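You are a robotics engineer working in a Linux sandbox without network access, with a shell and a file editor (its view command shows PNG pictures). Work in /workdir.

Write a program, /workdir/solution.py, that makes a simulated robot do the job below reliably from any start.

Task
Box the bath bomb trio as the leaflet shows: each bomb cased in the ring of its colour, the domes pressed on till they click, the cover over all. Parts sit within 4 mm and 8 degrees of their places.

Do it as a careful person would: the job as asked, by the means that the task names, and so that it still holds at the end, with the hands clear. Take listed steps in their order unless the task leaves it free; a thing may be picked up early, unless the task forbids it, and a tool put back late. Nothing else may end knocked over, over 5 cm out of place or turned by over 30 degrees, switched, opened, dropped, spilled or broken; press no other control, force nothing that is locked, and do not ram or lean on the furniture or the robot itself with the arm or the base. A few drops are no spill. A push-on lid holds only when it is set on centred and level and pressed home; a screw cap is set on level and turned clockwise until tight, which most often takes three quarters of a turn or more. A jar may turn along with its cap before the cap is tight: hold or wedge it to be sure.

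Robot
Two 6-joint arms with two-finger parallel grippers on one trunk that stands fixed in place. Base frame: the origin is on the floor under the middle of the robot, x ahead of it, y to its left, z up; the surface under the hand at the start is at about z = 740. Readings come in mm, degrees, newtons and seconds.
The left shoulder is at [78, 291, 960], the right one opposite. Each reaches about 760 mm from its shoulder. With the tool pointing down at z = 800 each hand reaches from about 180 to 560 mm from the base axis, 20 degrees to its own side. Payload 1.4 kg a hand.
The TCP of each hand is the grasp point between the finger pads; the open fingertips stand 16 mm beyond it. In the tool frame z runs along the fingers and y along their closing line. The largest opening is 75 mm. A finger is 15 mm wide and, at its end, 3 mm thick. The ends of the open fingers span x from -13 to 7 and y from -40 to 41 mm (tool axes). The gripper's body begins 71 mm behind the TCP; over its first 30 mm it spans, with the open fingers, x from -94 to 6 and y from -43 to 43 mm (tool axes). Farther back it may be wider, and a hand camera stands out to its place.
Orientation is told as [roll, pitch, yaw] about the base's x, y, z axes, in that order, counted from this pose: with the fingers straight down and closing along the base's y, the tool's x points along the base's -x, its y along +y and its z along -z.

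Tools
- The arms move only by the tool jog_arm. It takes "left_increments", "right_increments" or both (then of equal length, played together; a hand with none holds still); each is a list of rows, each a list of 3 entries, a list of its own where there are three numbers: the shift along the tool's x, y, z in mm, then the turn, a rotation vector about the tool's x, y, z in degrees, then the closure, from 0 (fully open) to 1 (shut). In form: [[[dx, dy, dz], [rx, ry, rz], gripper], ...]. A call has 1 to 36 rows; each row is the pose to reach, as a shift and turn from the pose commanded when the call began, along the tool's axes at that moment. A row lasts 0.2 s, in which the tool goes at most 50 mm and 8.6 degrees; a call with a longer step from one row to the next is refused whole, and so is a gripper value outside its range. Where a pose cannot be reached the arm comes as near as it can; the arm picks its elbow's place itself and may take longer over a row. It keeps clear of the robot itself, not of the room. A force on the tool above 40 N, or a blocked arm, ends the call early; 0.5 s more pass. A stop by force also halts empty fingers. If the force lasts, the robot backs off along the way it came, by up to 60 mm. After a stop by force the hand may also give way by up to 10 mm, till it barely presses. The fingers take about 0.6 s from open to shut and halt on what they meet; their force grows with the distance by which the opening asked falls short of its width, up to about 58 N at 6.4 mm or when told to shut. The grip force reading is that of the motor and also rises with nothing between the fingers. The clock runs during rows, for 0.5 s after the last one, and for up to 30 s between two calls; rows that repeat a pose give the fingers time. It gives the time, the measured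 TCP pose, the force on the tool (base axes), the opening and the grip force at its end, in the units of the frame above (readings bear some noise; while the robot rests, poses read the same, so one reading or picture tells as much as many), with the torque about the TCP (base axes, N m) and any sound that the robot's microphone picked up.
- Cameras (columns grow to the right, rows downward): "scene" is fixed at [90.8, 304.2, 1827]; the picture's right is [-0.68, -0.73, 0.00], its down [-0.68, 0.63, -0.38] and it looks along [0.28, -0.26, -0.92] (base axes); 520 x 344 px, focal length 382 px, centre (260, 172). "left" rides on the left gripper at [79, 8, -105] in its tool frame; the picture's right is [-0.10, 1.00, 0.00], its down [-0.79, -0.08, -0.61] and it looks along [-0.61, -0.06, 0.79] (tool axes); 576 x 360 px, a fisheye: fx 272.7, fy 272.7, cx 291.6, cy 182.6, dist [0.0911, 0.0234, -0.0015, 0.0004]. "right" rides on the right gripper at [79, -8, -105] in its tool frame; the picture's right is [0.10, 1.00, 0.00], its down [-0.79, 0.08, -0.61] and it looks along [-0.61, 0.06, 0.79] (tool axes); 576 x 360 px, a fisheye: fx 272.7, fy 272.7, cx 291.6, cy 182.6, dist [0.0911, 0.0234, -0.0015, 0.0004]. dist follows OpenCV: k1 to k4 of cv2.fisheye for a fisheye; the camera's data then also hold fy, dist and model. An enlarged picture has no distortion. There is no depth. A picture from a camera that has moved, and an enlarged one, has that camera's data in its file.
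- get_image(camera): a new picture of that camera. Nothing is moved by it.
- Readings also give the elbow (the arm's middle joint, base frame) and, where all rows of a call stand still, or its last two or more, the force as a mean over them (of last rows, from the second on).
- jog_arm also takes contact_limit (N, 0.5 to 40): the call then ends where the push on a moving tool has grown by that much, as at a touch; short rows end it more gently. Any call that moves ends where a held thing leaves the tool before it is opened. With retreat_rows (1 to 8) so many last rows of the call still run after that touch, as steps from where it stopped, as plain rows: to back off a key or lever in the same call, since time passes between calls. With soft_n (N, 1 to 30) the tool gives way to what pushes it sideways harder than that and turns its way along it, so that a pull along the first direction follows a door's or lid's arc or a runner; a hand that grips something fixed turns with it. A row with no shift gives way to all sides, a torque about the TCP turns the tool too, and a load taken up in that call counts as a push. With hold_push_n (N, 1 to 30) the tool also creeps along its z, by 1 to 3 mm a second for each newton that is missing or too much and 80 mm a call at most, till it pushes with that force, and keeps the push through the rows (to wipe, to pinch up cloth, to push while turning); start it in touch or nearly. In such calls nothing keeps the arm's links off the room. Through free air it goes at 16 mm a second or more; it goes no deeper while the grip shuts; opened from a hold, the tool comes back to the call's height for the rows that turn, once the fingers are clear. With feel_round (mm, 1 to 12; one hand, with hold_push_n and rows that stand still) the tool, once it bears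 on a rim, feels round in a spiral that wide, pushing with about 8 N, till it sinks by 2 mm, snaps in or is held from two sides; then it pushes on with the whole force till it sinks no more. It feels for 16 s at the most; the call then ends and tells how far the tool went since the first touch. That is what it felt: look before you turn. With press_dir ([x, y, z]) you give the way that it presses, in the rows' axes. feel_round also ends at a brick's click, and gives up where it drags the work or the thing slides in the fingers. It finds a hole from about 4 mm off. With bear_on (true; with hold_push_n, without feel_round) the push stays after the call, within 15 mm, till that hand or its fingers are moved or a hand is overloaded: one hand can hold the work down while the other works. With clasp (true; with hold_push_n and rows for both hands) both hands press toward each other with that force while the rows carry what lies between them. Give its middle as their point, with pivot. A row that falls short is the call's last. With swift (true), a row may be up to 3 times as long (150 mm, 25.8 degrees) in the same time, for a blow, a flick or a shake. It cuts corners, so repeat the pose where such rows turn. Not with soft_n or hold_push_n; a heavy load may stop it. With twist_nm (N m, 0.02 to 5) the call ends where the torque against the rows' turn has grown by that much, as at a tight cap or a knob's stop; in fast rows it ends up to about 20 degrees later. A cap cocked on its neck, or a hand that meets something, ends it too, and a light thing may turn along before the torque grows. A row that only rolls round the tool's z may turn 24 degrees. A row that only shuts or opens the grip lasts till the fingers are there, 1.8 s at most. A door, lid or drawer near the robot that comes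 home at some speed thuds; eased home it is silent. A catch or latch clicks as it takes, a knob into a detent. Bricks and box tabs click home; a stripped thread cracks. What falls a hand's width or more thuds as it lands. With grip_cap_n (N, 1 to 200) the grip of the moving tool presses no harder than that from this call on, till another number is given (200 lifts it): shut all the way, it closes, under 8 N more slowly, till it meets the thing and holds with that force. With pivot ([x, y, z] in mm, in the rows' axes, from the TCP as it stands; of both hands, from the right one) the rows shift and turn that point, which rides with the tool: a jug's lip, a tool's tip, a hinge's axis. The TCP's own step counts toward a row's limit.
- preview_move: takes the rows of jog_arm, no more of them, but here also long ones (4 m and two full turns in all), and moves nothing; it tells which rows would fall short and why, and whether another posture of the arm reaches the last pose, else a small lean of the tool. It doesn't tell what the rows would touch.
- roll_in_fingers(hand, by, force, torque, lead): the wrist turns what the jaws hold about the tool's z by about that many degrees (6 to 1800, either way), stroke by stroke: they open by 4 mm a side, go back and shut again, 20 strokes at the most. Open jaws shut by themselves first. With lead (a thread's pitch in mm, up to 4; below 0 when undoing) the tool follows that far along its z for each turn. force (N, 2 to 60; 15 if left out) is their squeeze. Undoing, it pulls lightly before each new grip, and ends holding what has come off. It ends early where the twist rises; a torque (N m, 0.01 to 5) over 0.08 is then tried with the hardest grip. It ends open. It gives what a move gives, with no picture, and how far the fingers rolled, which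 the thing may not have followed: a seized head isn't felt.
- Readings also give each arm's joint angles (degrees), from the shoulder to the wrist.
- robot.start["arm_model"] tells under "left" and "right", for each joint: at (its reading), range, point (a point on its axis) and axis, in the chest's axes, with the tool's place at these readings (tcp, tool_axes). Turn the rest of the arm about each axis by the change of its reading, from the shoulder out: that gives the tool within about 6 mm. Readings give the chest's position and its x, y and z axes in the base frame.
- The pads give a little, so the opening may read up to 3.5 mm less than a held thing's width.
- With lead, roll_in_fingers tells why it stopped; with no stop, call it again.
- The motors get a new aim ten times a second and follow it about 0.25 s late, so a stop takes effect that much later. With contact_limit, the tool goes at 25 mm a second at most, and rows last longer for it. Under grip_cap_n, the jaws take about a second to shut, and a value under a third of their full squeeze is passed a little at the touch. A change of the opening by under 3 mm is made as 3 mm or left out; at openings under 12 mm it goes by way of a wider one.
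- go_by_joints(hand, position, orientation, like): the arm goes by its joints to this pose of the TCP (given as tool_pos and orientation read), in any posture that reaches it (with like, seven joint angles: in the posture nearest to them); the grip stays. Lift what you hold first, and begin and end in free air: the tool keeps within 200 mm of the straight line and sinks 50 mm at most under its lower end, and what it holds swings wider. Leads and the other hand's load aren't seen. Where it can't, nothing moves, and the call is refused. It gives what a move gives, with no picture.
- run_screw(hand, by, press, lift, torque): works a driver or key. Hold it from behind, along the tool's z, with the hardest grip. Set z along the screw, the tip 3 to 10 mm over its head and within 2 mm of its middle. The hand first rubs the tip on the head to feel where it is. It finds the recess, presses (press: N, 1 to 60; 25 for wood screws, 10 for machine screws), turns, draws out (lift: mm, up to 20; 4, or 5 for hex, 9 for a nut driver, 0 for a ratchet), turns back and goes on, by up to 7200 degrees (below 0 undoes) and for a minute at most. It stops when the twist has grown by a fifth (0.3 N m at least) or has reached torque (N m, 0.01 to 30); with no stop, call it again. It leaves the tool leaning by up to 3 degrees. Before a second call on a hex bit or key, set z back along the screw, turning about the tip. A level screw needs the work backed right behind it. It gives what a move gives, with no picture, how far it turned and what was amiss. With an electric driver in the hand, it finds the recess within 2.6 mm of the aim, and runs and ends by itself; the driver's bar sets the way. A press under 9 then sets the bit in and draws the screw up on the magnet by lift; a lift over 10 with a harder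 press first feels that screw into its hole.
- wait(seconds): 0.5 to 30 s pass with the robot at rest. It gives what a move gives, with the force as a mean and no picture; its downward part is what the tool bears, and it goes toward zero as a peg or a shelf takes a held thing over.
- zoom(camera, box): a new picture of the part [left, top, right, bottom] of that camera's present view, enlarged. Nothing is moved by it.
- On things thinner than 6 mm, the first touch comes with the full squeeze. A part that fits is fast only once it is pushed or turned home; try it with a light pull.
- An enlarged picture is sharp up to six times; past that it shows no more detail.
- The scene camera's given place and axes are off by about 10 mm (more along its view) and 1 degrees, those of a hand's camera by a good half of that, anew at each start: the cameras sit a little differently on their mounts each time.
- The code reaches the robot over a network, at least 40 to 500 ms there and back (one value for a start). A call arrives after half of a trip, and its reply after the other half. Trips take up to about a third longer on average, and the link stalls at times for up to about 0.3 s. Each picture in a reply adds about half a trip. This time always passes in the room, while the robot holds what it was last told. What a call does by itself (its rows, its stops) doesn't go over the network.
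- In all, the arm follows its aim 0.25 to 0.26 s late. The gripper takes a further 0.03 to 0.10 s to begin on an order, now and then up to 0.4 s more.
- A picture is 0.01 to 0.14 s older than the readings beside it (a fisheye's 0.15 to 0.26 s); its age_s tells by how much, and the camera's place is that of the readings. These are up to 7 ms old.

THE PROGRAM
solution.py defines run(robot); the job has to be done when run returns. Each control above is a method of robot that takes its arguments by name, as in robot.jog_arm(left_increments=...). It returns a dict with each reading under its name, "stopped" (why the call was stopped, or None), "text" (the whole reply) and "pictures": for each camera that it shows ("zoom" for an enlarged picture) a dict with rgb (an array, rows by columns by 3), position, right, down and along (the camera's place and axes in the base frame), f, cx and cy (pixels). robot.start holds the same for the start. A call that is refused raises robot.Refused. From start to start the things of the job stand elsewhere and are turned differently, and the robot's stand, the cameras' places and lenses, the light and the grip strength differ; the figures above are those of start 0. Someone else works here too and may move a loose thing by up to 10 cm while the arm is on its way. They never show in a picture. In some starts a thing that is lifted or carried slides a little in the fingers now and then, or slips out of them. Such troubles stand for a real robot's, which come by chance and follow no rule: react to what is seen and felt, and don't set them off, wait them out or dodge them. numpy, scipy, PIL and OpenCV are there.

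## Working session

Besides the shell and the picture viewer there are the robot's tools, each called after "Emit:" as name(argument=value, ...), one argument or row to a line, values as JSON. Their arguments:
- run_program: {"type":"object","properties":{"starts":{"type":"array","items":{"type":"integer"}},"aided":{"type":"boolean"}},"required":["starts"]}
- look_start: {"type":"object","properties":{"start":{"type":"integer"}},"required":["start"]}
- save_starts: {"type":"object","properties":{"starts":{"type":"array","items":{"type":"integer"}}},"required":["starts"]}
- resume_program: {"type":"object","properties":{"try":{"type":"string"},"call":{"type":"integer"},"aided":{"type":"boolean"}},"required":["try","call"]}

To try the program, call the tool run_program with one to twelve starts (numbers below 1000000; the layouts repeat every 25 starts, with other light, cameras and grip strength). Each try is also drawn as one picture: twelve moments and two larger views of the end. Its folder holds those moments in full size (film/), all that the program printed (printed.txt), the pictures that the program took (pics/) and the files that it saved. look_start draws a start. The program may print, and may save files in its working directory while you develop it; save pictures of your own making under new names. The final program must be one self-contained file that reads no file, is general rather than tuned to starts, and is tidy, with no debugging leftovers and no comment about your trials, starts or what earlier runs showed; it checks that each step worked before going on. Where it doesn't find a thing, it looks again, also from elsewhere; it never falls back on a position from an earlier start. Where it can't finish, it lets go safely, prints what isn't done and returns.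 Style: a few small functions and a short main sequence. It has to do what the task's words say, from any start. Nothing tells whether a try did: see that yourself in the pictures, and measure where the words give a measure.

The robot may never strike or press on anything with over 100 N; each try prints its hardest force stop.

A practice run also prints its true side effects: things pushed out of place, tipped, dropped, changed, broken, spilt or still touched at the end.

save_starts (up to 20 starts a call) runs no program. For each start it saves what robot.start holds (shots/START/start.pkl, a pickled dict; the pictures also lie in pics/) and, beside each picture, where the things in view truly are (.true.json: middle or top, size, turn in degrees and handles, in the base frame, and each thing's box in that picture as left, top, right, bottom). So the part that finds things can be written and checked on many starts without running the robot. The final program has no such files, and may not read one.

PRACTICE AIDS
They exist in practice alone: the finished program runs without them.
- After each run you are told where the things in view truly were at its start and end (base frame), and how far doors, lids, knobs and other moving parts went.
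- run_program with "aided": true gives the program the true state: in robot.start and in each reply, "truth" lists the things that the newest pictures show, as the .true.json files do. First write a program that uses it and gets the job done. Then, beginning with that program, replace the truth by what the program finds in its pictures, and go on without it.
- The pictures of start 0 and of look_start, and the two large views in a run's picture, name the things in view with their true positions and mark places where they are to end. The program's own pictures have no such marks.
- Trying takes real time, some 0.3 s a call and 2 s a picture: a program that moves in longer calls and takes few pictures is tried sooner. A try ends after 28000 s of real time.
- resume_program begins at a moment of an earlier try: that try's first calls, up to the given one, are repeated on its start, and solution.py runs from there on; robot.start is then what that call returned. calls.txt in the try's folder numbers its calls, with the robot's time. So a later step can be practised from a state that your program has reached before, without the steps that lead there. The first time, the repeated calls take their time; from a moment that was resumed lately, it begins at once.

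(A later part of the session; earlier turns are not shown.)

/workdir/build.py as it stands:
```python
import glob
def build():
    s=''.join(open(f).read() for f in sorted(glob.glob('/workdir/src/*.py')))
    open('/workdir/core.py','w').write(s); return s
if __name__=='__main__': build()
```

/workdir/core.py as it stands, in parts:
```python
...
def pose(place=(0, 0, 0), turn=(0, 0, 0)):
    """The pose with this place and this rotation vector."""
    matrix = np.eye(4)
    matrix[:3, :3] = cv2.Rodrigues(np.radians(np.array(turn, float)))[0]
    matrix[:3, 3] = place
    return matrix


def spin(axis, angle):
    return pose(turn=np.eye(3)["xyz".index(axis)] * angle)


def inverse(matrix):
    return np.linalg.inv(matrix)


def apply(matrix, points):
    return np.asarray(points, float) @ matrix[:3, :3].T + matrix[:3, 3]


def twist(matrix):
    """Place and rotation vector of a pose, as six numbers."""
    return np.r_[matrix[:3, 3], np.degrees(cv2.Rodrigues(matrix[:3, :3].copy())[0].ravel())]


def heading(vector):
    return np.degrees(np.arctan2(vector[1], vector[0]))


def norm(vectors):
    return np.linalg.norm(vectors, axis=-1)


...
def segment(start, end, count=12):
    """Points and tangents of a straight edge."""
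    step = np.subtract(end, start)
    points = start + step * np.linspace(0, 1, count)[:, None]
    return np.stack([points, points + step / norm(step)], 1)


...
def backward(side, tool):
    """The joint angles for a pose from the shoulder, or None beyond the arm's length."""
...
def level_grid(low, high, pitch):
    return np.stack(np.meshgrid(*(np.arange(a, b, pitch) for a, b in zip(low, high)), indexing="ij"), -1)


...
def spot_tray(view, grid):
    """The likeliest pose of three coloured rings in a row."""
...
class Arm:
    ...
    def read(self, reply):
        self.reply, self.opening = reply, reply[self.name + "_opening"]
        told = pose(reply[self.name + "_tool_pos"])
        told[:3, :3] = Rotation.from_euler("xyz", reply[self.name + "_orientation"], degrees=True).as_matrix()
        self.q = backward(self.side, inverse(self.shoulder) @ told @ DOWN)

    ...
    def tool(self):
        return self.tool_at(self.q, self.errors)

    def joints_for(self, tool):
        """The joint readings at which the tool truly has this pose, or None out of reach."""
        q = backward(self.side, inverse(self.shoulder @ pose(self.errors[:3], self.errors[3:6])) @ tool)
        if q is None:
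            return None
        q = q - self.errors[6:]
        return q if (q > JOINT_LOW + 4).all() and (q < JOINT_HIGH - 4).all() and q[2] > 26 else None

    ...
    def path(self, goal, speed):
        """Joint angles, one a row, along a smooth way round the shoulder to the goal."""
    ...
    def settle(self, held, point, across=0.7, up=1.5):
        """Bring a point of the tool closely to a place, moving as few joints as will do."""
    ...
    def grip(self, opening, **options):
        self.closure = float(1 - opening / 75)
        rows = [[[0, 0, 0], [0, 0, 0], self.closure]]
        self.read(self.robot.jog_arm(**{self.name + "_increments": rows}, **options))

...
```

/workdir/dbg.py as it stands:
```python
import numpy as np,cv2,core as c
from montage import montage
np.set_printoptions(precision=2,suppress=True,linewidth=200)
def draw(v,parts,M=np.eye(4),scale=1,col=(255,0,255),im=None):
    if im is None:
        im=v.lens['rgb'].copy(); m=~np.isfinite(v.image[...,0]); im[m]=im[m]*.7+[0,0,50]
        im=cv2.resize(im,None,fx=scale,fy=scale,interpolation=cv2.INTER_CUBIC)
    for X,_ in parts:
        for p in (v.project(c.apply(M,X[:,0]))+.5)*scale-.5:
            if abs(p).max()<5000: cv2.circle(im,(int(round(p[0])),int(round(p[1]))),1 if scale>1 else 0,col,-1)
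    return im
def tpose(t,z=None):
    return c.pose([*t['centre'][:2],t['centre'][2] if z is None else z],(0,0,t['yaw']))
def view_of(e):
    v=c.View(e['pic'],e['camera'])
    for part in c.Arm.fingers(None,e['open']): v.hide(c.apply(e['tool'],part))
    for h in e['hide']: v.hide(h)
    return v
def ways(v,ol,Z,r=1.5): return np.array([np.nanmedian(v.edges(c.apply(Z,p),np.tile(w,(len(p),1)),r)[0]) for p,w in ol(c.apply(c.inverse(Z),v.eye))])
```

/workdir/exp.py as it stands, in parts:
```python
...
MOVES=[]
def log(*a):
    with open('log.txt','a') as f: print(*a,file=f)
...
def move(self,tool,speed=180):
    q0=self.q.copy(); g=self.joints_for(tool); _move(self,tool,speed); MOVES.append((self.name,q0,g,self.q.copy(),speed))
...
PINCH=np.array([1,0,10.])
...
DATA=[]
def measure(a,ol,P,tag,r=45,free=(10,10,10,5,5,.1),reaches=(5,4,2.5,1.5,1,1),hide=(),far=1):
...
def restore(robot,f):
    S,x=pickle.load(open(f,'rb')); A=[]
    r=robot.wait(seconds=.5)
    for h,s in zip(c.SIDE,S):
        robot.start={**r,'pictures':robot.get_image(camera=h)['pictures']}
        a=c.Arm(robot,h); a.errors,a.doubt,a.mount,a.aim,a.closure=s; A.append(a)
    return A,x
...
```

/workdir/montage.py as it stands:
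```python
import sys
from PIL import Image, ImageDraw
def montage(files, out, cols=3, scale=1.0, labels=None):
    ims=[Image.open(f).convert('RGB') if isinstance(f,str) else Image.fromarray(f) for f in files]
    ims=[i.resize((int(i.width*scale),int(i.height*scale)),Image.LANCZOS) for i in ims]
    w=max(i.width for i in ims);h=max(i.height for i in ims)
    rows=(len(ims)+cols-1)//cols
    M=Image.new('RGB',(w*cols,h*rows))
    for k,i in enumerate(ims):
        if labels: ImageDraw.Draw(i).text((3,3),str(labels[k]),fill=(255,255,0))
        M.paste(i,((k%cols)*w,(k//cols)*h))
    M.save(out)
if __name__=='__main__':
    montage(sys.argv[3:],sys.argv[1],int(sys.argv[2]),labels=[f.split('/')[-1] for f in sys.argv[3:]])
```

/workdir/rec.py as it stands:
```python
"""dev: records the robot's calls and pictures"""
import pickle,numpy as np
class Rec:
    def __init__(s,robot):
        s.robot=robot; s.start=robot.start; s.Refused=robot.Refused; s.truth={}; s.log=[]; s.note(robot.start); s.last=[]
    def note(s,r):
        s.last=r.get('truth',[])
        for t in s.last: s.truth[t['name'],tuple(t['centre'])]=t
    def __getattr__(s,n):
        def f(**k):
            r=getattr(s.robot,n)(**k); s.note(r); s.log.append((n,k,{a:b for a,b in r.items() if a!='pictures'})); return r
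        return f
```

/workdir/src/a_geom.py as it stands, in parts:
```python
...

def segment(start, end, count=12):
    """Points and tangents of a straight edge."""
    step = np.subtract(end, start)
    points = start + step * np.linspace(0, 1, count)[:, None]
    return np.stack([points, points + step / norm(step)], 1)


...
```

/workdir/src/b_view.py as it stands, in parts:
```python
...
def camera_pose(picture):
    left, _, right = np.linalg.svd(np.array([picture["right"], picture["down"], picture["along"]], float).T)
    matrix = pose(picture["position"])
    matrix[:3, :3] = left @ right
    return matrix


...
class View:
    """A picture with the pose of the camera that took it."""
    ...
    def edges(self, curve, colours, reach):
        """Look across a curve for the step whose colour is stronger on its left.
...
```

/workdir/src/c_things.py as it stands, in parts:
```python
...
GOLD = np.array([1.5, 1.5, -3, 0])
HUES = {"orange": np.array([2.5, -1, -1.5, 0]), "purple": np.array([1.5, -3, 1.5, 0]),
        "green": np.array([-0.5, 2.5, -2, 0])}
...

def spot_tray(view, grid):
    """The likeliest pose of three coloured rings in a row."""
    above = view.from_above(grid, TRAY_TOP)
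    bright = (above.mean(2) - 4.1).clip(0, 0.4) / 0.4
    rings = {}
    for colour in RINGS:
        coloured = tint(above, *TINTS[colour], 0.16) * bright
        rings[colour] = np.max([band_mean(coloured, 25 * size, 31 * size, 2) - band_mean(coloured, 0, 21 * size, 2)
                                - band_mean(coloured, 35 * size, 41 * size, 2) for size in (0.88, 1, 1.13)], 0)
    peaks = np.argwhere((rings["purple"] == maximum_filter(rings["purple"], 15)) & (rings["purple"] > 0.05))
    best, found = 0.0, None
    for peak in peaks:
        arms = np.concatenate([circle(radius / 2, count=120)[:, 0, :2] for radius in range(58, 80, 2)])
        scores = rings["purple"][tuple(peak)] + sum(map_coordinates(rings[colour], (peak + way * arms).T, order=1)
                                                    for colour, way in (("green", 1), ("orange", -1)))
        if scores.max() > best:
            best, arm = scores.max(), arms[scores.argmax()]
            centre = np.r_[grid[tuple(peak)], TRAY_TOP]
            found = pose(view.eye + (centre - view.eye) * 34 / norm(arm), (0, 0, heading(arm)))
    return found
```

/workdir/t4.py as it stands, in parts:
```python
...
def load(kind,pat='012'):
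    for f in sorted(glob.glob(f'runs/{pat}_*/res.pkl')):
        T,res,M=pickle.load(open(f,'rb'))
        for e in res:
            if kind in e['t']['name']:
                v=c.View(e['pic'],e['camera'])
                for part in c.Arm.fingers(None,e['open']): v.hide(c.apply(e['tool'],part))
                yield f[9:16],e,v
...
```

View /workdir/v/a.png

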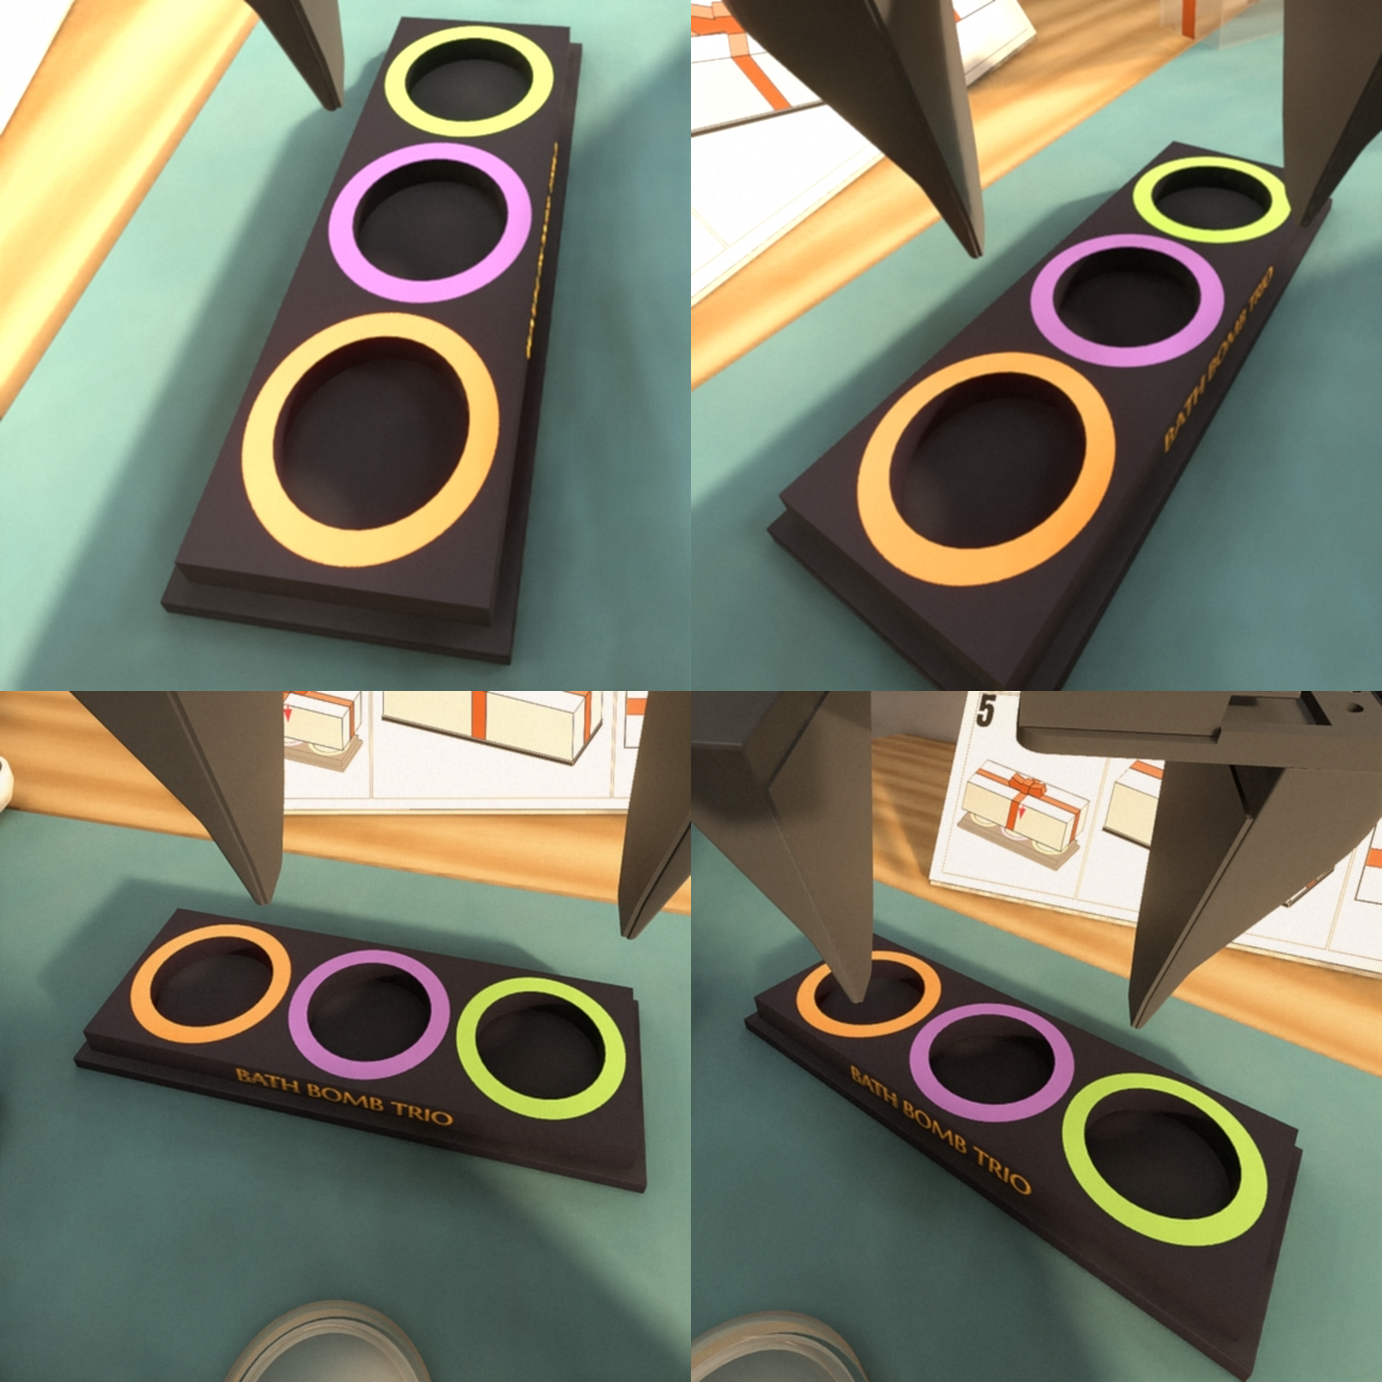

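```bash
cd /workdir && cat > t7.py <<'E'
from dbg import *
import pickle,json,os
from PIL import Image
def loadpic(f):
    j=json.load(open(f[:-4]+'.json')); j['rgb']=np.array(Image.open(f).convert('RGB')); return j
G=c.level_grid((200,-300),(700,300),2)
for run in ('012_start20','012_start7'):
  fs=[f'runs/{run}/pics/'+f for f in sorted(os.listdir(f'runs/{run}/pics')) if 'zoom' in f and f.endswith('png')][:8]
  for f in fs:
    p=loadpic(f); v=c.View(p,c.camera_pose(p)); P=c.spot_tray(v,G)
    if P is None: continue
    F,g,s=c.fit(v,c.tray_outline,P,[20,20,20,6,6,6],(8,8,6,4,2.5,1.5,1,1))
    if g<.8: continue
    eye=c.apply(c.inverse(F),v.eye); out=[]
    # silhouette edges: plinth top on far sides, base plate bottom on near sides
    for name,(L,W,z) in dict(top=(104,36,0),plate=(109,41,-18),ledge=(109,41,-12)).items():
        C=np.array([(L,-W,z),(L,W,z),(-L,W,z),(-L,-W,z)],float)
        for k in range(4):
            a,b=C[k],C[(k+1)%4]; n=np.cross(b-a,[0,0,1]); n/=c.norm(n); near=(eye-a)@n>0
            if near!=(name=='plate'): continue
            cur=c.apply(F,c.segment(a+(b-a)*.1,b+(a-b)*.1,30)); w,st,pull=v.edges(cur,np.tile(-c.BRIGHT,(30,1)),3)
            d=w/(pull@(F[:3,:3]@n)); ok=st>.3
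            if ok.sum()>15: out.append('%s%s %.1f(%.1f)'%(name,'xy'[k%2],np.median(d[ok]),np.std(d[ok])))
    print(f[-12:],'%.2f'%g,eye,out)
E
python3 t7.py
```

```text
019_zoom.png 1.00 [-146.34  -94.8   308.32] ['topx -0.1(0.0)', 'topy -0.1(0.1)', 'platey -0.2(0.0)', 'ledgex 4.0(0.0)', 'ledgey 0.0(0.1)']
022_zoom.png 1.00 [-165.29  -55.87  204.49] ['topx -0.3(0.0)', 'topy -0.1(0.0)', 'platex -0.3(0.0)', 'platey -0.2(0.0)', 'ledgey 0.3(0.0)']
026_zoom.png 0.99 [-126.06  -79.4   135.17] ['topx -0.3(0.1)', 'topy -0.2(0.1)', 'platex -0.2(0.0)', 'platey -0.2(0.0)', 'ledgex 0.0(3.0)']
029_zoom.png 1.00 [-129.82 -139.12  256.32] ['topx -0.3(0.1)', 'topy -0.1(0.1)', 'platex -0.2(0.1)', 'platey -0.3(0.0)', 'ledgey 3.1(0.1)']
044_zoom.png 1.00 [  82.33 -134.17  328.9 ] ['topx -0.1(0.1)', 'platey -0.2(0.0)', 'ledgex -0.2(0.0)', 'ledgex 1.7(0.1)']
048_zoom.png 1.00 [  55.14 -165.85  213.5 ] ['topx 1.8(0.0)', 'topy -0.1(0.1)', 'topx -0.1(0.0)', 'platey -0.3(0.0)', 'ledgex -0.3(0.0)', 'ledgex 3.8(0.8)']
051_zoom.png 0.96 [  79.2  -123.18  142.42] ['topx 2.5(0.5)', 'topy -0.1(0.1)', 'topx -0.2(0.1)', 'platey -0.3(0.0)', 'ledgex -0.2(0.0)']
055_zoom.png 1.00 [ 131.87 -130.37  263.77] ['topy -0.1(0.0)', 'topx -0.1(0.0)', 'platex -0.1(0.0)', 'platey -0.2(0.0)', 'ledgey 2.5(0.0)']
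018_zoom.png 1.00 [-139.98 -115.25  271.85] ['topx -0.1(0.0)', 'topy -0.1(0.0)', 'platey -0.2(0.0)', 'ledgey 1.6(0.0)']
021_zoom.png 1.00 [-145.42  -79.99  201.17] ['topy -0.1(0.0)', 'platex -0.2(0.0)', 'platey -0.2(0.0)', 'ledgey 1.8(0.0)']
025_zoom.png 1.00 [-97.84 -84.51 146.99] ['topx -0.1(0.0)', 'topy -0.1(0.0)', 'platey -0.2(0.0)', 'ledgey 4.0(0.2)']
028_zoom.png 1.00 [-102.86 -148.95  237.96] ['topx -0.1(0.0)', 'topy -0.0(0.0)', 'platey -0.3(0.0)', 'ledgey 3.9(0.0)', 'ledgex 0.0(0.0)']
043_zoom.png 1.00 [  68.98 -148.15  316.02] ['topx 3.0(0.0)', 'topy -0.0(0.0)', 'topx -0.1(0.0)', 'platey -0.2(0.0)', 'ledgex -0.1(0.0)', 'ledgey 1.9(0.1)', 'ledgex 1.5(0.3)']
046_zoom.png 1.00 [  29.91 -169.3   208.69] ['topx 0.5(0.1)', 'topy -0.1(0.0)', 'topx -0.1(0.0)', 'platey -0.2(0.0)', 'ledgex -0.2(0.0)', 'ledgex 2.6(0.6)']
050_zoom.png 0.98 [  58.13 -131.09  138.49] ['topx 0.7(0.2)', 'topy -0.0(0.0)', 'topx -0.1(0.0)', 'platey -0.3(0.0)', 'ledgex -0.2(0.0)']
053_zoom.png 1.00 [ 111.25 -144.45  257.33] ['topy -0.1(0.0)', 'topx -0.1(0.0)', 'platex -0.1(0.0)', 'platey -0.2(0.0)', 'ledgey 3.3(0.0)']
```

```bash
cd /workdir && cat > t8.py <<'E'
from dbg import *
import pickle
OR=np.array([2,-.6,-1.4,0])*1.2
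def model(L=108,W=40,H=66,w=8,w2=8):
    def ol(eye):
        parts=[]
        for turn,length,half,first in ((0,L,w,45),(180,L,w,45),(90,W,w2,18),(270,W,w2,18)):
            M=c.spin('z',turn); e=c.apply(c.inverse(M),eye); n=int((length-first)/3)
            E=[c.segment((first,-half,0),(length-2,-half,0),n),c.segment((length-2,half,0),(first,half,0),n)]
            if e[0]>length+15: E+=[c.segment((length,-half,-2),(length,-half,2-H),16),c.segment((length,half,2-H),(length,half,-2),16),c.segment((length,2-half,-H),(length,half-2,-H),10)]
            elif e[0]<length: E+=[c.segment((length,2-half,0),(length,half-2,0),10)]
            parts+=[(c.apply(M,x),OR) for x in E]
        return parts
    return ol
if __name__=='__main__':
  ims=[]
  for s in (7,20):
    T,res,M=pickle.load(open(f'runs/012_start{s}/res.pkl','rb'))
    for e in res:
        if 'cover' in e['t']['name']:
            e['hide']=[]; v=view_of(e); P=tpose(e['t'],812); ol=model()
            best=max((c.fit(v,ol,c.pose((x,y,z))@P,[15,15,15,3,3,5],(8,8,6,4,2.5,1.5,1,1)) for x in(-10,0,10) for y in(-10,0,10) for z in (-5,0,5)),key=lambda o:o[1])
            Z=best[0]; print(best[1:],c.twist(c.inverse(P)@Z),ways(v,ol,Z,3))
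            ims.append(draw(v,ol(c.apply(c.inverse(Z),v.eye)),Z,col=(0,0,255))[::-1,::-1].copy())
  montage(ims,'v/a.png',cols=2,scale=1.2)
E
python3 t8.py
```

```text
(np.float64(0.9605263157894737), np.float64(0.8260869565217391)) [ 0.47 -5.71 -2.2  -0.59 -0.71 -0.23] [ 0.25  0.09 -0.07 -0.   -3.   -3.    0.07  0.1  -0.09  0.05  0.09 -0.21 -0.12  0.03]
(np.float64(0.910958904109589), np.float64(0.7934782608695652)) [-0.37 -6.43 -2.07 -0.44 -0.53 -0.13] [ 0.2   0.04 -2.86 -0.03 -0.08 -3.    0.    0.16 -0.03  0.01  0.04 -0.16 -0.17  0.01]
(np.float64(0.9418604651162791), np.float64(0.9347826086956522)) [-3.85 -4.09  1.38 -1.67  1.   -0.39] [ 0.03  0.17 -1.25  0.01  0.04 -2.9  -0.    0.   -0.08 -0.1   0.02  0.12  0.36 -0.04]
(np.float64(0.9075144508670521), np.float64(0.9402173913043478)) [-3.24 -5.14  0.33 -1.45  1.08 -0.33] [ 0.05  0.14 -1.48 -0.04 -0.   -2.91 -0.07 -0.17 -0.09 -0.14  0.03  0.24  0.44 -0.02]
```

View /workdir/v/a.png

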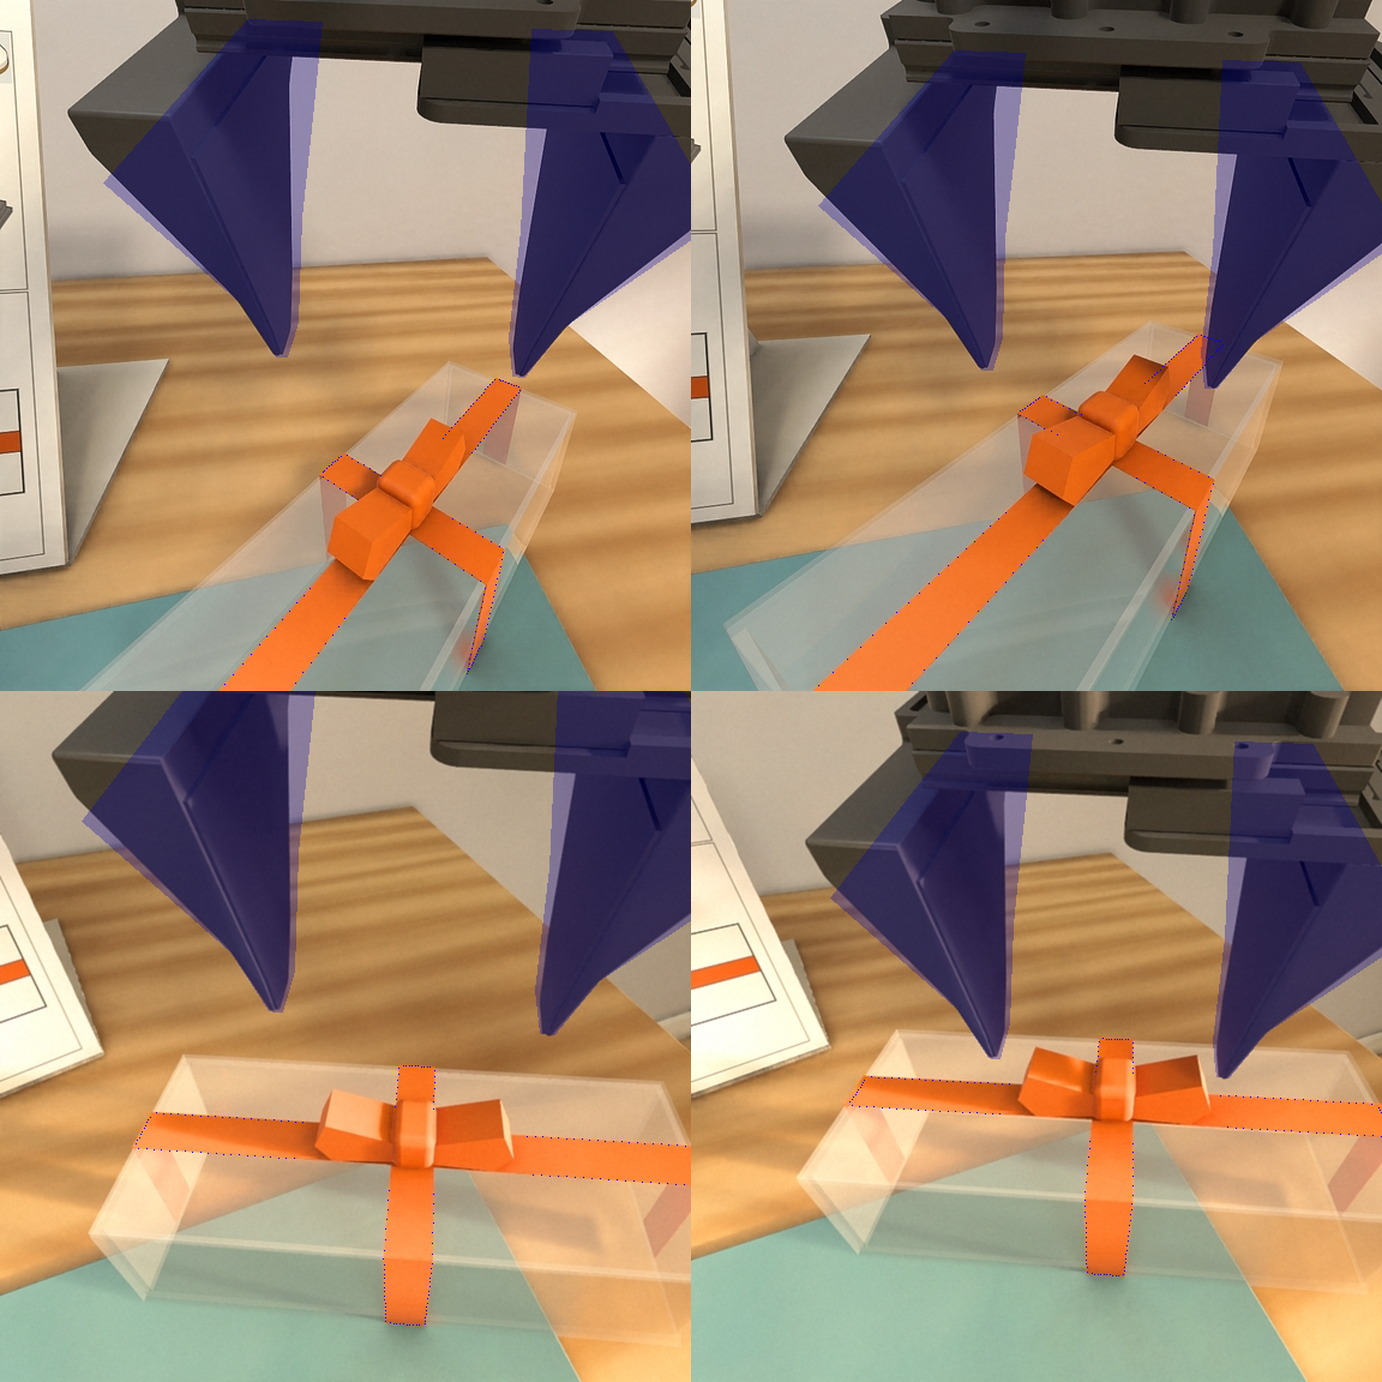

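```bash
cd /workdir && cat truths.py && cat > t9.py <<'E'
from dbg import *
import truths
def ok(side,tool,m=4,q2=26):
    q=c.backward(side,c.inverse(c.pose((60,300*side,960)))@tool)
    return q is not None and (q>c.JOINT_LOW+m).all() and (q<c.JOINT_HIGH-m).all() and q[2]>q2
def at(p,yaw,lean,roll=0):
    t=c.pose()@c.spin('z',yaw)@c.spin('x',roll)@c.spin('y',180-lean); t[:3,3]=p-c.apply(t,[1,0,10]); return t
def leans(side,p,yaw,hs,roll=0):
    return {l for l in range(-45,55,5) for y in(0,180) if all(ok(side,at(np.array(p)+[0,0,h],yaw+y,l,roll)) for h in hs)}
def rng(s): return '%d..%d'%(min(s),max(s)) if s else '-'
for s in range(25):
    T=truths.load(s); C=[t for t in T if 'cover' in t['name']]; Y=[t for t in T if 'tray' in t['name']]
    if not C or not Y: print(s,'?'); continue
    C,Y=C[0],Y[0]; o=[]
    for side in(1,-1):
        sh=np.array([60,300*side]); 
        def d(t): u=np.array(t['centre'][:2])-sh; return '%3d/%3d'%(c.norm(u),(t['yaw']-c.heading(u)+90)%180-90)
        A=leans(side,[*C['centre'][:2],820],C['yaw'],(0,40)); B=leans(side,[*Y['centre'][:2],826],Y['yaw'],(0,70))
        A2=leans(side,[*C['centre'][:2],820],C['yaw']+90,(0,40)); B2=leans(side,[*Y['centre'][:2],826],Y['yaw']+90,(0,70))
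        o.append('%s cov %s %-8s tray %s %-8s both %-8s len %-8s %-8s'%('LR'[side<0],d(C),rng(A),d(Y),rng(B),rng(A&B),rng(A2),rng(B2)))
    print('%2d'%s,' | '.join(o))
E
python3 t9.py
```

```text
import json,numpy as np
def load(s):
    things={}
    for c in ['scene','left','right']:
        for t in json.load(open(f'/workdir/shots/{s}/pics/000_{c}.true.json'))['things']: things[(t['name'],tuple(t['centre']))]=t
    return list(things.values())
 0 L cov 828/ 63 -        tray 446/ 73 -45..50  both -        len -        5..50    | R cov 496/ 17 10..50   tray 407/-15 -5..50   both 10..50   len -45..50  -45..50 
 1 L cov 795/-19 -        tray 473/ 43 5..50    both -        len -        5..50    | R cov 506/-68 -45..50  tray 472/-35 5..50    both 5..50    len 10..50   -45..50 
 2 L cov 852/ 44 -        tray 569/-59 -45..50  both -        len -        30..50   | R cov 585/  0 30..50   tray 564/ 56 40..50   both 40..50   len -        30..50  
 3 L cov 796/  4 -        tray 467/-56 -45..50  both -        len -        5..50    | R cov 483/-43 5..50    tray 516/ 48 20..50   both 20..50   len 5..50    20..50  
 4 L cov 708/-33 -        tray 363/ 37 -10..50  both -        len -        -45..50  | R cov 413/ 88 -45..50  tray 533/-44 25..50   both 25..50   len -5..50   25..50  
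 5 L cov 927/-19 -        tray 616/-50 -        both -        len -        45..50   | R cov 584/-58 -45..50  tray 523/ 66 -45..50  both -45..50  len 30..50   20..50  
 6 L cov 729/-38 -        tray 447/-51 0..50    both -        len -        0..50    | R cov 442/ 86 -45..50  tray 472/ 47 5..50    both 5..50    len 0..50    5..50   
 7 L cov 930/  7 -        tray 596/-46 45..50   both -        len -        45..50   | R cov 554/-30 25..50   tray 478/ 67 -45..50  both 25..50   len -45..50  10..50  
 8 L cov 653/-42 -        tray 355/ 35 -15..50  both -        len -        -45..50  | R cov 443/ 74 -45..50  tray 477/-55 -45..50  both -45..50  len 0..50    10..50  
 9 L cov 789/-11 -        tray 341/ 37 -15..50  both -        len -        -45..50  | R cov 464/-61 -45..50  tray 517/-48 20..50   both 20..50   len 0..50    20..50  
10 L cov 740/-44 -        tray 481/ 14 10..50   both -        len -        -45..50  | R cov 466/ 81 -45..50  tray 550/-56 -40..50  both -40..50  len 5..50    25..50  
11 L cov 835/ 50 -        tray 483/ 39 10..50   both -        len -        10..50   | R cov 584/  4 30..50   tray 563/-30 30..50   both 30..50   len -        -45..50 
12 L cov 763/-44 -        tray 553/-62 -45..50  both -        len -        25..50   | R cov 536/ 84 -        tray 595/ 55 50..50   both -        len 20..50   40..50  
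13 L cov 854/ 62 -        tray 470/-27 5..50    both -        len -        -45..50  | R cov 606/ 18 35..50   tray 532/ 79 -        both -        len -        20..50  
14 L cov 718/-60 -        tray 464/ 66 -45..50  both -        len -        5..50    | R cov 498/ 64 -45..50  tray 534/ -7 20..50   both 20..50   len 10..50   -       
15 L cov 764/ 30 -        tray 386/-82 -45..50  both -        len -        -5..50   | R cov 510/-21 15..50   tray 438/  4 0..50    both 15..50   len -45..50  -45..50 
16 L cov 661/-40 -        tray 439/-60 -45..50  both -        len -        0..50    | R cov 438/ 77 -45..50  tray 538/ 45 25..50   both 25..50   len 0..50    25..50  
17 L cov 790/-39 -        tray 482/-33 10..50   both -        len -        -45..50  | R cov 361/-85 -45..50  tray 504/ 71 -45..50  both -45..50  len -15..50  15..50  
18 L cov 866/-42 -        tray 580/-67 -        both -        len -        30..50   | R cov 591/-86 -        tray 493/ 45 10..50   both -        len 30..50   10..50  
19 L cov 865/-77 -        tray 552/-52 35..50   both -        len -        30..50   | R cov 530/ 59 -45..50  tray 512/ 58 -45..50  both -45..50  len 20..50   15..50  
20 L cov 889/-51 -        tray 513/-37 20..50   both -        len -        20..50   | R cov 439/-88 -45..50  tray 371/ 58 -45..50  both -45..50  len 0..50    -10..50 
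21 L cov 705/-41 -        tray 409/ 39 -5..50   both -        len -        -10..50  | R cov 455/ 80 -45..50  tray 460/-47 5..50    both 5..50    len 0..50    5..50   
22 L cov 803/-48 -        tray 607/-53 -        both -        len -        40..50   | R cov 539/ 83 -        tray 544/ 63 -45..50  both -        len 20..50   25..50  
23 L cov 767/ 67 -        tray 441/ 25 0..50    both -        len -        -45..50  | R cov 570/ 16 25..50   tray 523/-51 20..50   both 25..50   len -        20..50  
24 L cov 892/-34 -        tray 523/ 29 20..50   both -        len -        -45..50  | R cov 650/-77 -        tray 545/-38 25..50   both -        len 45..50   30..50  
```

```bash
cd /workdir && python3 - <<'E'
from dbg import *
import json
for s in range(25):
    j=json.load(open(f'shots/{s}/pics/000_scene.json')); print(s,np.round(j['position']),j['along'],j['f'],end=' | ' if s%2==0 else '\n')
montage([f'shots/{s}/pics/000_scene.png' for s in (2,5,7,12,13,18,20,22,24)],'v/a.png',cols=3,scale=.9)
E
cat runs/009_start0/solution.py; cat t4.py
```

```text
0 [  91.  304. 1827.] [0.2811, -0.2611, -0.9235] 381.5 | 1 [ -50. -707. 1944.] [0.3362, 0.4724, -0.8147] 472.6
2 [  78. -688. 1949.] [0.2763, 0.472, -0.8372] 472.6 | 3 [   3.  895. 1299.] [0.3512, -0.7951, -0.4944] 472.6
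4 [   36. -1361.  1765.] [0.1983, 0.8294, -0.5222] 472.6 | 5 [-149.  908. 2252.] [0.3183, -0.5229, -0.7907] 472.6
6 [   2.  714. 1408.] [0.3974, -0.6667, -0.6305] 472.6 | 7 [ 146.  455. 1758.] [0.2693, -0.4839, -0.8327] 433.4
8 [  91.  794. 1403.] [0.3255, -0.6666, -0.6706] 383.2 | 9 [-1026. -1511.  1765.] [0.6252, 0.6752, -0.3914] 472.6
10 [  82. -844. 1791.] [0.2509, 0.6339, -0.7316] 472.6 | 11 [-242.  871. 2233.] [0.3756, -0.4719, -0.7976] 472.6
12 [  64. -360. 1703.] [0.414, 0.346, -0.842] 323.2 | 13 [ 352.  779. 1522.] [0.1192, -0.6585, -0.743] 416.5
14 [ -150. -1058.  2108.] [0.3209, 0.6048, -0.7288] 472.6 | 15 [-221.  965. 2225.] [0.3223, -0.5185, -0.792] 472.6
16 [   46. -1072.  1249.] [0.3188, 0.8902, -0.3254] 472.6 | 17 [  99. -817. 1443.] [0.2521, 0.7373, -0.6267] 421.4
18 [ 172.  506. 1675.] [0.2834, -0.3984, -0.8723] 335.4 | 19 [ 179.   24. 1899.] [0.2211, -0.0113, -0.9752] 471.7
20 [ 164. -981. 1392.] [0.1798, 0.7788, -0.6009] 352.1 | 21 [ 166. -608. 1703.] [0.18, 0.5572, -0.8106] 329.1
22 [ -24. -749. 1391.] [0.4838, 0.6394, -0.5976] 472.6 | 23 [ 151. -599. 1554.] [0.3213, 0.5938, -0.7377] 367.0
24 [ 252.  624. 1666.] [0.252, -0.534, -0.8071] 416.6 | import sys; sys.path.insert(0,'/workdir')
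from dev import *
def run(robot):
    A=[Arm(robot,h) for h in SIDE]
    P=[([290,400,1000],-3),([400,400,1040],20),([420,150,1040],20),([300,150,1000],0)]
    pose=lambda a,k:(np.array(P[k][0])*[1,SIDE[a.hand],1],ry(-P[k][1])@DOWN)
    for a in A: a.go(*pose(a,0))
    res=[]; T={}
    for k in range(4):
        both_move(A,[ik(a.hand,*pose(a,k)) for a in A])
        for a in A:
            for box in (None,[20,0,220,200],[190,0,390,200],[360,0,560,200]):
                r=robot.zoom(camera=a.hand,box=box) if box else robot.get_image(camera=a.hand)
                res.append(dict(hand=a.hand,k=k,box=box,q=a.q,pic=list(r['pictures'].values())[0]))
                for t in r['truth']: T[t['name'],tuple(t['centre'])]=t
    pickle.dump((list(T.values()),res),open('res.pkl','wb'))
from dbg import *
import pickle,glob
def load(kind,pat='012'):
    for f in sorted(glob.glob(f'runs/{pat}_*/res.pkl')):
        T,res,M=pickle.load(open(f,'rb'))
        for e in res:
            if kind in e['t']['name']:
                v=c.View(e['pic'],e['camera'])
                for part in c.Arm.fingers(None,e['open']): v.hide(c.apply(e['tool'],part))
                yield f[9:16],e,v
def ways(v,ol,Z,r=1.5): return [np.nanmedian(v.edges(c.apply(Z,p),np.tile(w,(len(p),1)),r)[0]) for p,w in ol(c.apply(c.inverse(Z),v.eye))]
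if __name__=='__main__':
  W=np.array([1.5,0,1.5]); GOLD=np.array([1.5,1.5,-3])
  cup=lambda e:[(c.facing(c.circle(26.3,0,90),-e),W),(c.circle(-24,0,90),W)]
  dome=lambda e:[(c.facing(c.circle(29.4,0,120),e,.2),GOLD),(c.facing(c.circle(-29.4,4.5,120),e,.2),GOLD)]
  ims=[]
  for kind,ol,k in(('cup',cup,1),('dome',dome,0)):
    for n,e,v in load(kind):
        P=c.pose([*e['t']['centre'][:2],e['t']['foot_top_z'][k]]); Z,g,s=c.fit(v,ol,P,[10,10,10,5,5,.1],(10,8,6,4,2.5,1.5,1,1))
        print(kind,n,e['h'],'%.2f %.2f'%(g,s),c.twist(c.inverse(P)@Z)[:5],np.array(ways(v,ol,Z)))
        if kind=='dome' and e['h']<80 and len(ims)<2:
            ims.append(draw(v,[(c.circle(r,z,120),0) for r,z in((29.4,0),(29.4,4.5),(27,0),(27,8))]+[(c.limb(29.4,(0,0,2.6),c.apply(c.inverse(Z),v.eye)),0)],Z,2)[::-1,::-1][200:1100,100:1150].copy())
  montage(ims[1:],'v/a.png',cols=1)
```

View /workdir/v/a.png

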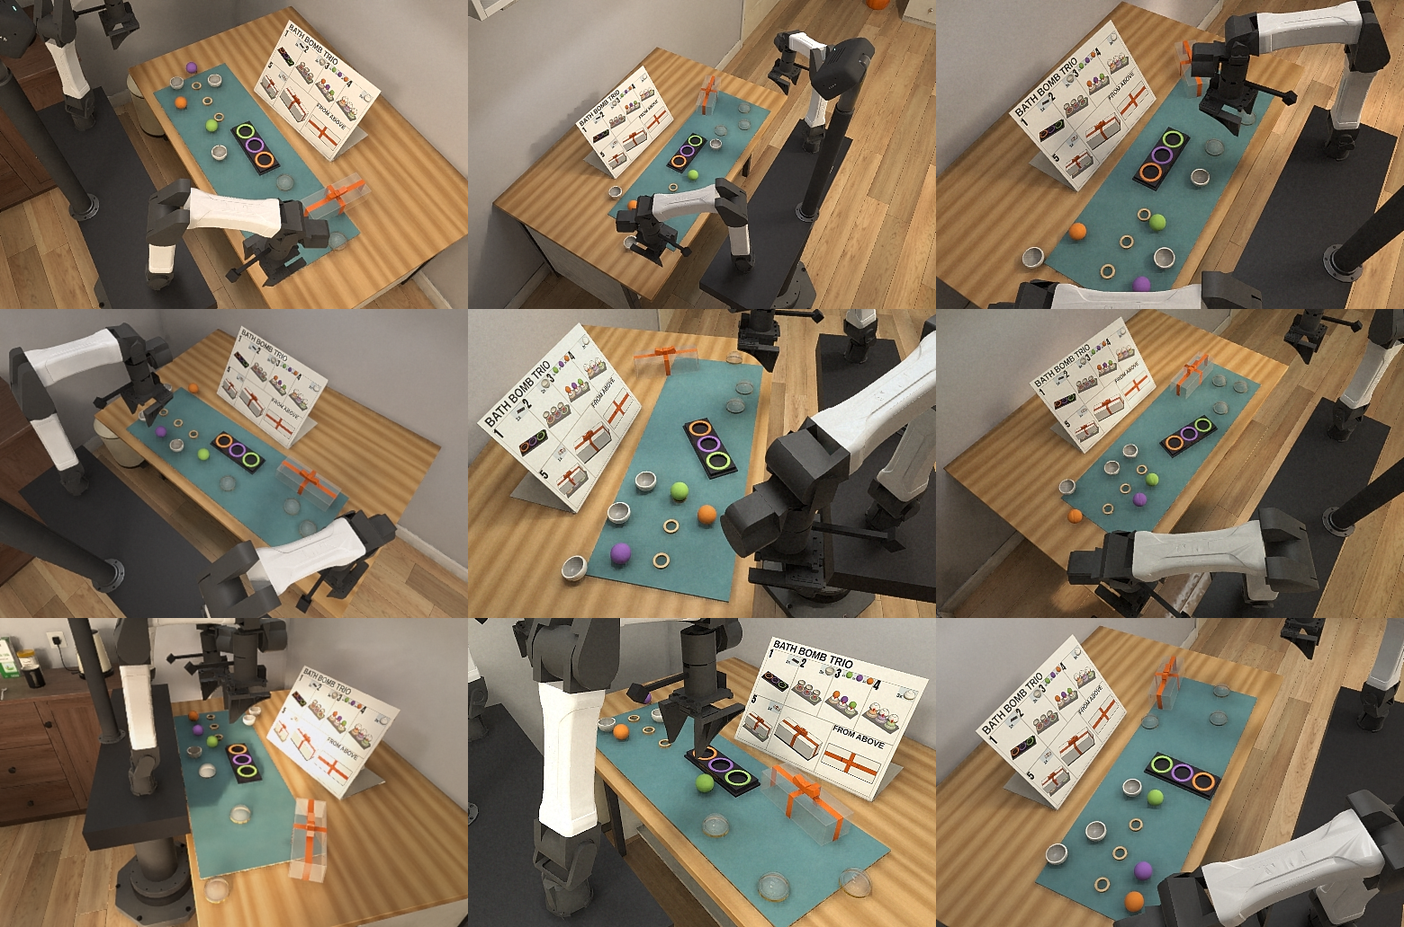

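```bash
cd /workdir && python3 - <<'E'
s=open('src/c_things.py').read()
s=s.replace('''def spot_tray(''','''def cover_outline(eye):
    edges = []
    for turn, length, first in ((0, 108, 45), (180, 108, 45), (90, 40, 18), (270, 40, 18)):
        corners = [(first, -8, 0), (length, -8, 0), (length, 8, 0), (first, 8, 0)]
        if apply(spin("z", -turn), eye)[0] > length + 15:
            corners[2:2] = [(length, -8, -66), (length, 8, -66)]
        edges += [apply(spin("z", turn), segment(*ends)) for ends in zip(corners, corners[1:])]
    return [(edge, RIBBON) for edge in edges]


def spot_tray(''')
s=s.replace('''HUES = {''','''RIBBON = np.array([2.4, -0.7, -1.7, 0])
HUES = {''')
open('src/c_things.py','w').write(s)
s=open('src/a_geom.py').read()
s=s.replace('''def segment(start, end, count=12):
    """Points and tangents of a straight edge."""
    step = np.subtract(end, start)
    points = start + step * np.linspace(0, 1, count)[:, None]
    return np.stack([points, points + step / norm(step)], 1)''','''def segment(start, end, pitch=2.0):
    """Points and tangents of a straight edge, short of its ends."""
    length = norm(np.subtract(end, start))
    along = np.subtract(end, start) / length
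    points = start + along * np.arange(2, length - 1.9, pitch)[:, None]
    return np.stack([points, points + along], 1)''')
open('src/a_geom.py','w').write(s)
E
python3 build.py
cat > solution.py <<'E'
import sys; sys.path.insert(0,'/workdir')
from exp import *
def hold(yaw,roll,lean,z=10):
    t=c.spin('z',yaw)@c.spin('x',roll)@c.spin('y',180-lean); t[:3,3]=[0,0,z]-c.apply(t,PINCH); return t
FREE=(10,10,10,5,5,5)
def run(robot):
    robot=Rec(robot); A,(tray,T)=restore(robot,'/workdir/runs/016_start0/state.pkl'); a=A[1]
    t=[t for t in T if 'cover' in t['name']][0]; P=c.pose([*t['centre'][:2],812],(0,0,t['yaw']+180))
    def tr():
        robot.get_image(camera='right'); return [(t['centre'],t['yaw'],t['tilt'],t['foot_top_z']) for t in robot.last if 'cover' in t['name']]
    def M(P,tag,far=1): return measure(a,c.cover_outline,P,tag,r=115,free=FREE,far=far)
    try:
      for G,op in ((hold(0,0,15),40),(hold(0,20,15,11),40),(hold(-90,0,0,10),75),(hold(-90,15,0,10),75)):
        if a.joints_for(P@G) is None: log('no reach'); continue
        a.move(c.pose((0,0,90))@P@G); a.grip(75)
        for h in(60,25):
            a.move(c.pose((0,0,h))@P@G); P=M(P,'cover')
        a.grip(op)
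        a.move(P@G,50); a.settle(PINCH,c.apply(P@G,PINCH),1,1)
        P=M(P,'cover',.3); H=c.inverse(a.tool)@P; log('pre',c.twist(G@H),tr())
        a.grip(0,grip_cap_n=25); log('grip',a.opening,a.reply['right_grasp_force'])
        Q=M(P,'gripped',.3); log('gripped',c.twist(c.inverse(H)@c.inverse(a.tool)@Q),tr())
        t0=a.tool.copy(); a.move(c.pose((0,0,60))@t0,80); Q=M(a.tool@H,'held',.3); log('held',c.twist(c.inverse(H)@c.inverse(a.tool)@Q),tr(),a.opening)
        a.move(c.pose((-60,60,60))@t0); a.move(c.pose((0,0,60))@t0);  Q=M(a.tool@H,'held',.3); log('carried',c.twist(c.inverse(H)@c.inverse(a.tool)@Q),tr(),a.opening)
        a.move(t0,60); a.grip(op); a.move(c.pose((0,0,50))@t0,60); a.grip(75); P=M(P,'cover')
    finally: pickle.dump((T,robot.log,DATA,MOVES),open('res.pkl','wb'))
E
```

```text
(no output)
```

Emit:
resume_program(
  try="016_start0",
  call=297,
  aided=true,
)

```text
start 0: the program crashed; ended at 551 s after 28 calls; force stops 0; side effects: none; picture: runs/018_start0/film.png
truly, at the start (base frame, mm): gift tray middle [363.0, -28.0, 755.0], turned -154.0 degrees; case cup middle [295.0, 159.0, 760.0], turned 153.0 degrees; small bath bomb middle [576.0, 327.0, 762.0], turned 104.0 degrees; case cup middle [345.0, 434.0, 757.0], turned 153.0 degrees; small bath bomb middle [444.0, 347.0, 768.0], turned 59.0 degrees; case cup middle [309.0, 319.0, 760.0], turned 38.0 degrees; small bath bomb middle [399.0, 180.0, 772.0], turned -90.0 degrees; ribboned cover middle [552.0, -366.0, 788.0], turned -170.0 degrees; case dome middle [327.0, -163.0, 762.0], turned 105.0 degrees; case dome middle [307.0, -260.0, 762.0], turned 80.0 degrees; case dome middle [352.0, -363.0, 762.0], turned 115.0 degrees; bath bomb board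 middle [399.0, -10.0, 747.0], turned -90.0 degrees; bath bomb leaflet middle [697.0, 21.0, 873.0], turned -85.0 degrees
truly, at the end (base frame, mm): gift tray middle [364.0, -27.0, 755.0], turned -155.0 degrees; case cup middle [426.0, 3.0, 766.0], turned 174.0 degrees; small bath bomb middle [427.0, 3.0, 778.0], turned 89.0 degrees; case cup middle [363.0, -27.0, 766.0], turned 115.0 degrees; small bath bomb middle [362.0, -26.0, 778.0], turned 31.0 degrees; case cup middle [301.0, -57.0, 766.0], turned 25.0 degrees; small bath bomb middle [302.0, -56.0, 778.0], turned -84.0 degrees; ribboned cover middle [548.0, -365.0, 788.0], turned -170.0 degrees; case dome middle [427.0, 3.0, 791.0], turned 115.0 degrees; case dome middle [307.0, -260.0, 762.0], turned 80.0 degrees; case dome middle [352.0, -363.0, 762.0], turned 115.0 degrees; bath bomb board middle [399.0, -10.0, 747.0], turned -90.0 degrees; bath bomb leaflet middle [697.0, 21.0, 873.0], turned -85.0 degrees
Traceback (most recent call last):
  File "solution.py", line 15, in run
    a.move(c.pose((0,0,90))@P@G); a.grip(75)
    ~~~~~~^^^^^^^^^^^^^^^^^^^^^^
  File "/workdir/exp.py", line 10, in move
    q0=self.q.copy(); g=self.joints_for(tool); _move(self,tool,speed); MOVES.append((self.name,q0,g,self.q.copy(),speed))
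                                               ~~~~~^^^^^^^^^^^^^^^^^
  File "/workdir/core.py", line 421, in move
    raise Trouble(f"the {self.name} hand can't reach there")
core.Trouble: the right hand can't reach there
```

```bash
cd /workdir && cat runs/018_start0/log.txt
```

```text
  1 cover 0.98 0.80 [ 555.36 -364.49  810.62] tilt [-0.31  0.83] moved [ 3.36  1.51 -1.38]
  2 cover 0.85 0.84 [ 555.67 -363.97  810.72] tilt [-0.35  1.04] moved [0.31 0.52 0.09]
  3 cover 0.84 0.81 [ 554.95 -363.83  810.65] tilt [-0.43  1.08] moved [-0.72  0.14 -0.07]
pre [-1.05  0.85  0.26 -0.24  0.01  0.1 ] [([552.0, -366.0, 788.0], -170.0, 0, [746.0, 830.0])]
grip 19.7 21.4
  4 gripped 0.85 0.86 [ 554.98 -364.36  810.62] tilt [-0.32  0.94] moved [ 0.03 -0.53 -0.03]
gripped [ 0.03 -0.48 -0.05  0.06  0.09 -0.03] [([552.0, -366.0, 788.0], -170.0, 0, [746.0, 830.0])]
  5 held 0.85 0.86 [ 552.04 -364.73  865.94] tilt [0.45 0.88] moved [ 0.18 -0.44 -0.08]
held [ 0.09 -0.46 -0.08  0.03  0.06 -0.04] [([549.0, -366.0, 843.0], -169.0, 1, [799.0, 887.0])] 19.7
  6 held 0.85 0.86 [ 553.   -363.74  866.45] tilt [0.46 0.98] moved [ 0.26 -0.43 -0.15]
carried [ 0.17 -0.46 -0.15  0.02  0.08 -0.06] [([550.0, -365.0, 844.0], -169.0, 1, [800.0, 888.0])] 19.6
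  7 cover 0.98 0.76 [ 551.23 -364.27  810.21] tilt [-0.34  0.82] moved [-3.72 -0.44 -0.44]
```

```bash
cd /workdir && python3 - <<'E'
s=open('solution.py').read()
s=s.replace("((hold(0,0,15),40),(hold(0,20,15,11),40),(hold(-90,0,0,10),75),(hold(-90,15,0,10),75))","((hold(0,20,20,11),40),(hold(0,-10,20,11),40),(hold(-90,0,0,10),75),(hold(90,0,0,10),75),(hold(0,0,40),40))")
s=s.replace("if a.joints_for(P@G) is None","if a.joints_for(c.pose((0,0,70))@P@G) is None").replace("a.move(c.pose((0,0,90))@P@G)","a.move(c.pose((0,0,70))@P@G)")
s=s.replace("a.move(c.pose((-60,60,60))@t0)","a.move(c.pose((-60,0,60))@t0)")
open('solution.py','w').write(s)
E
```

```text
(no output)
```

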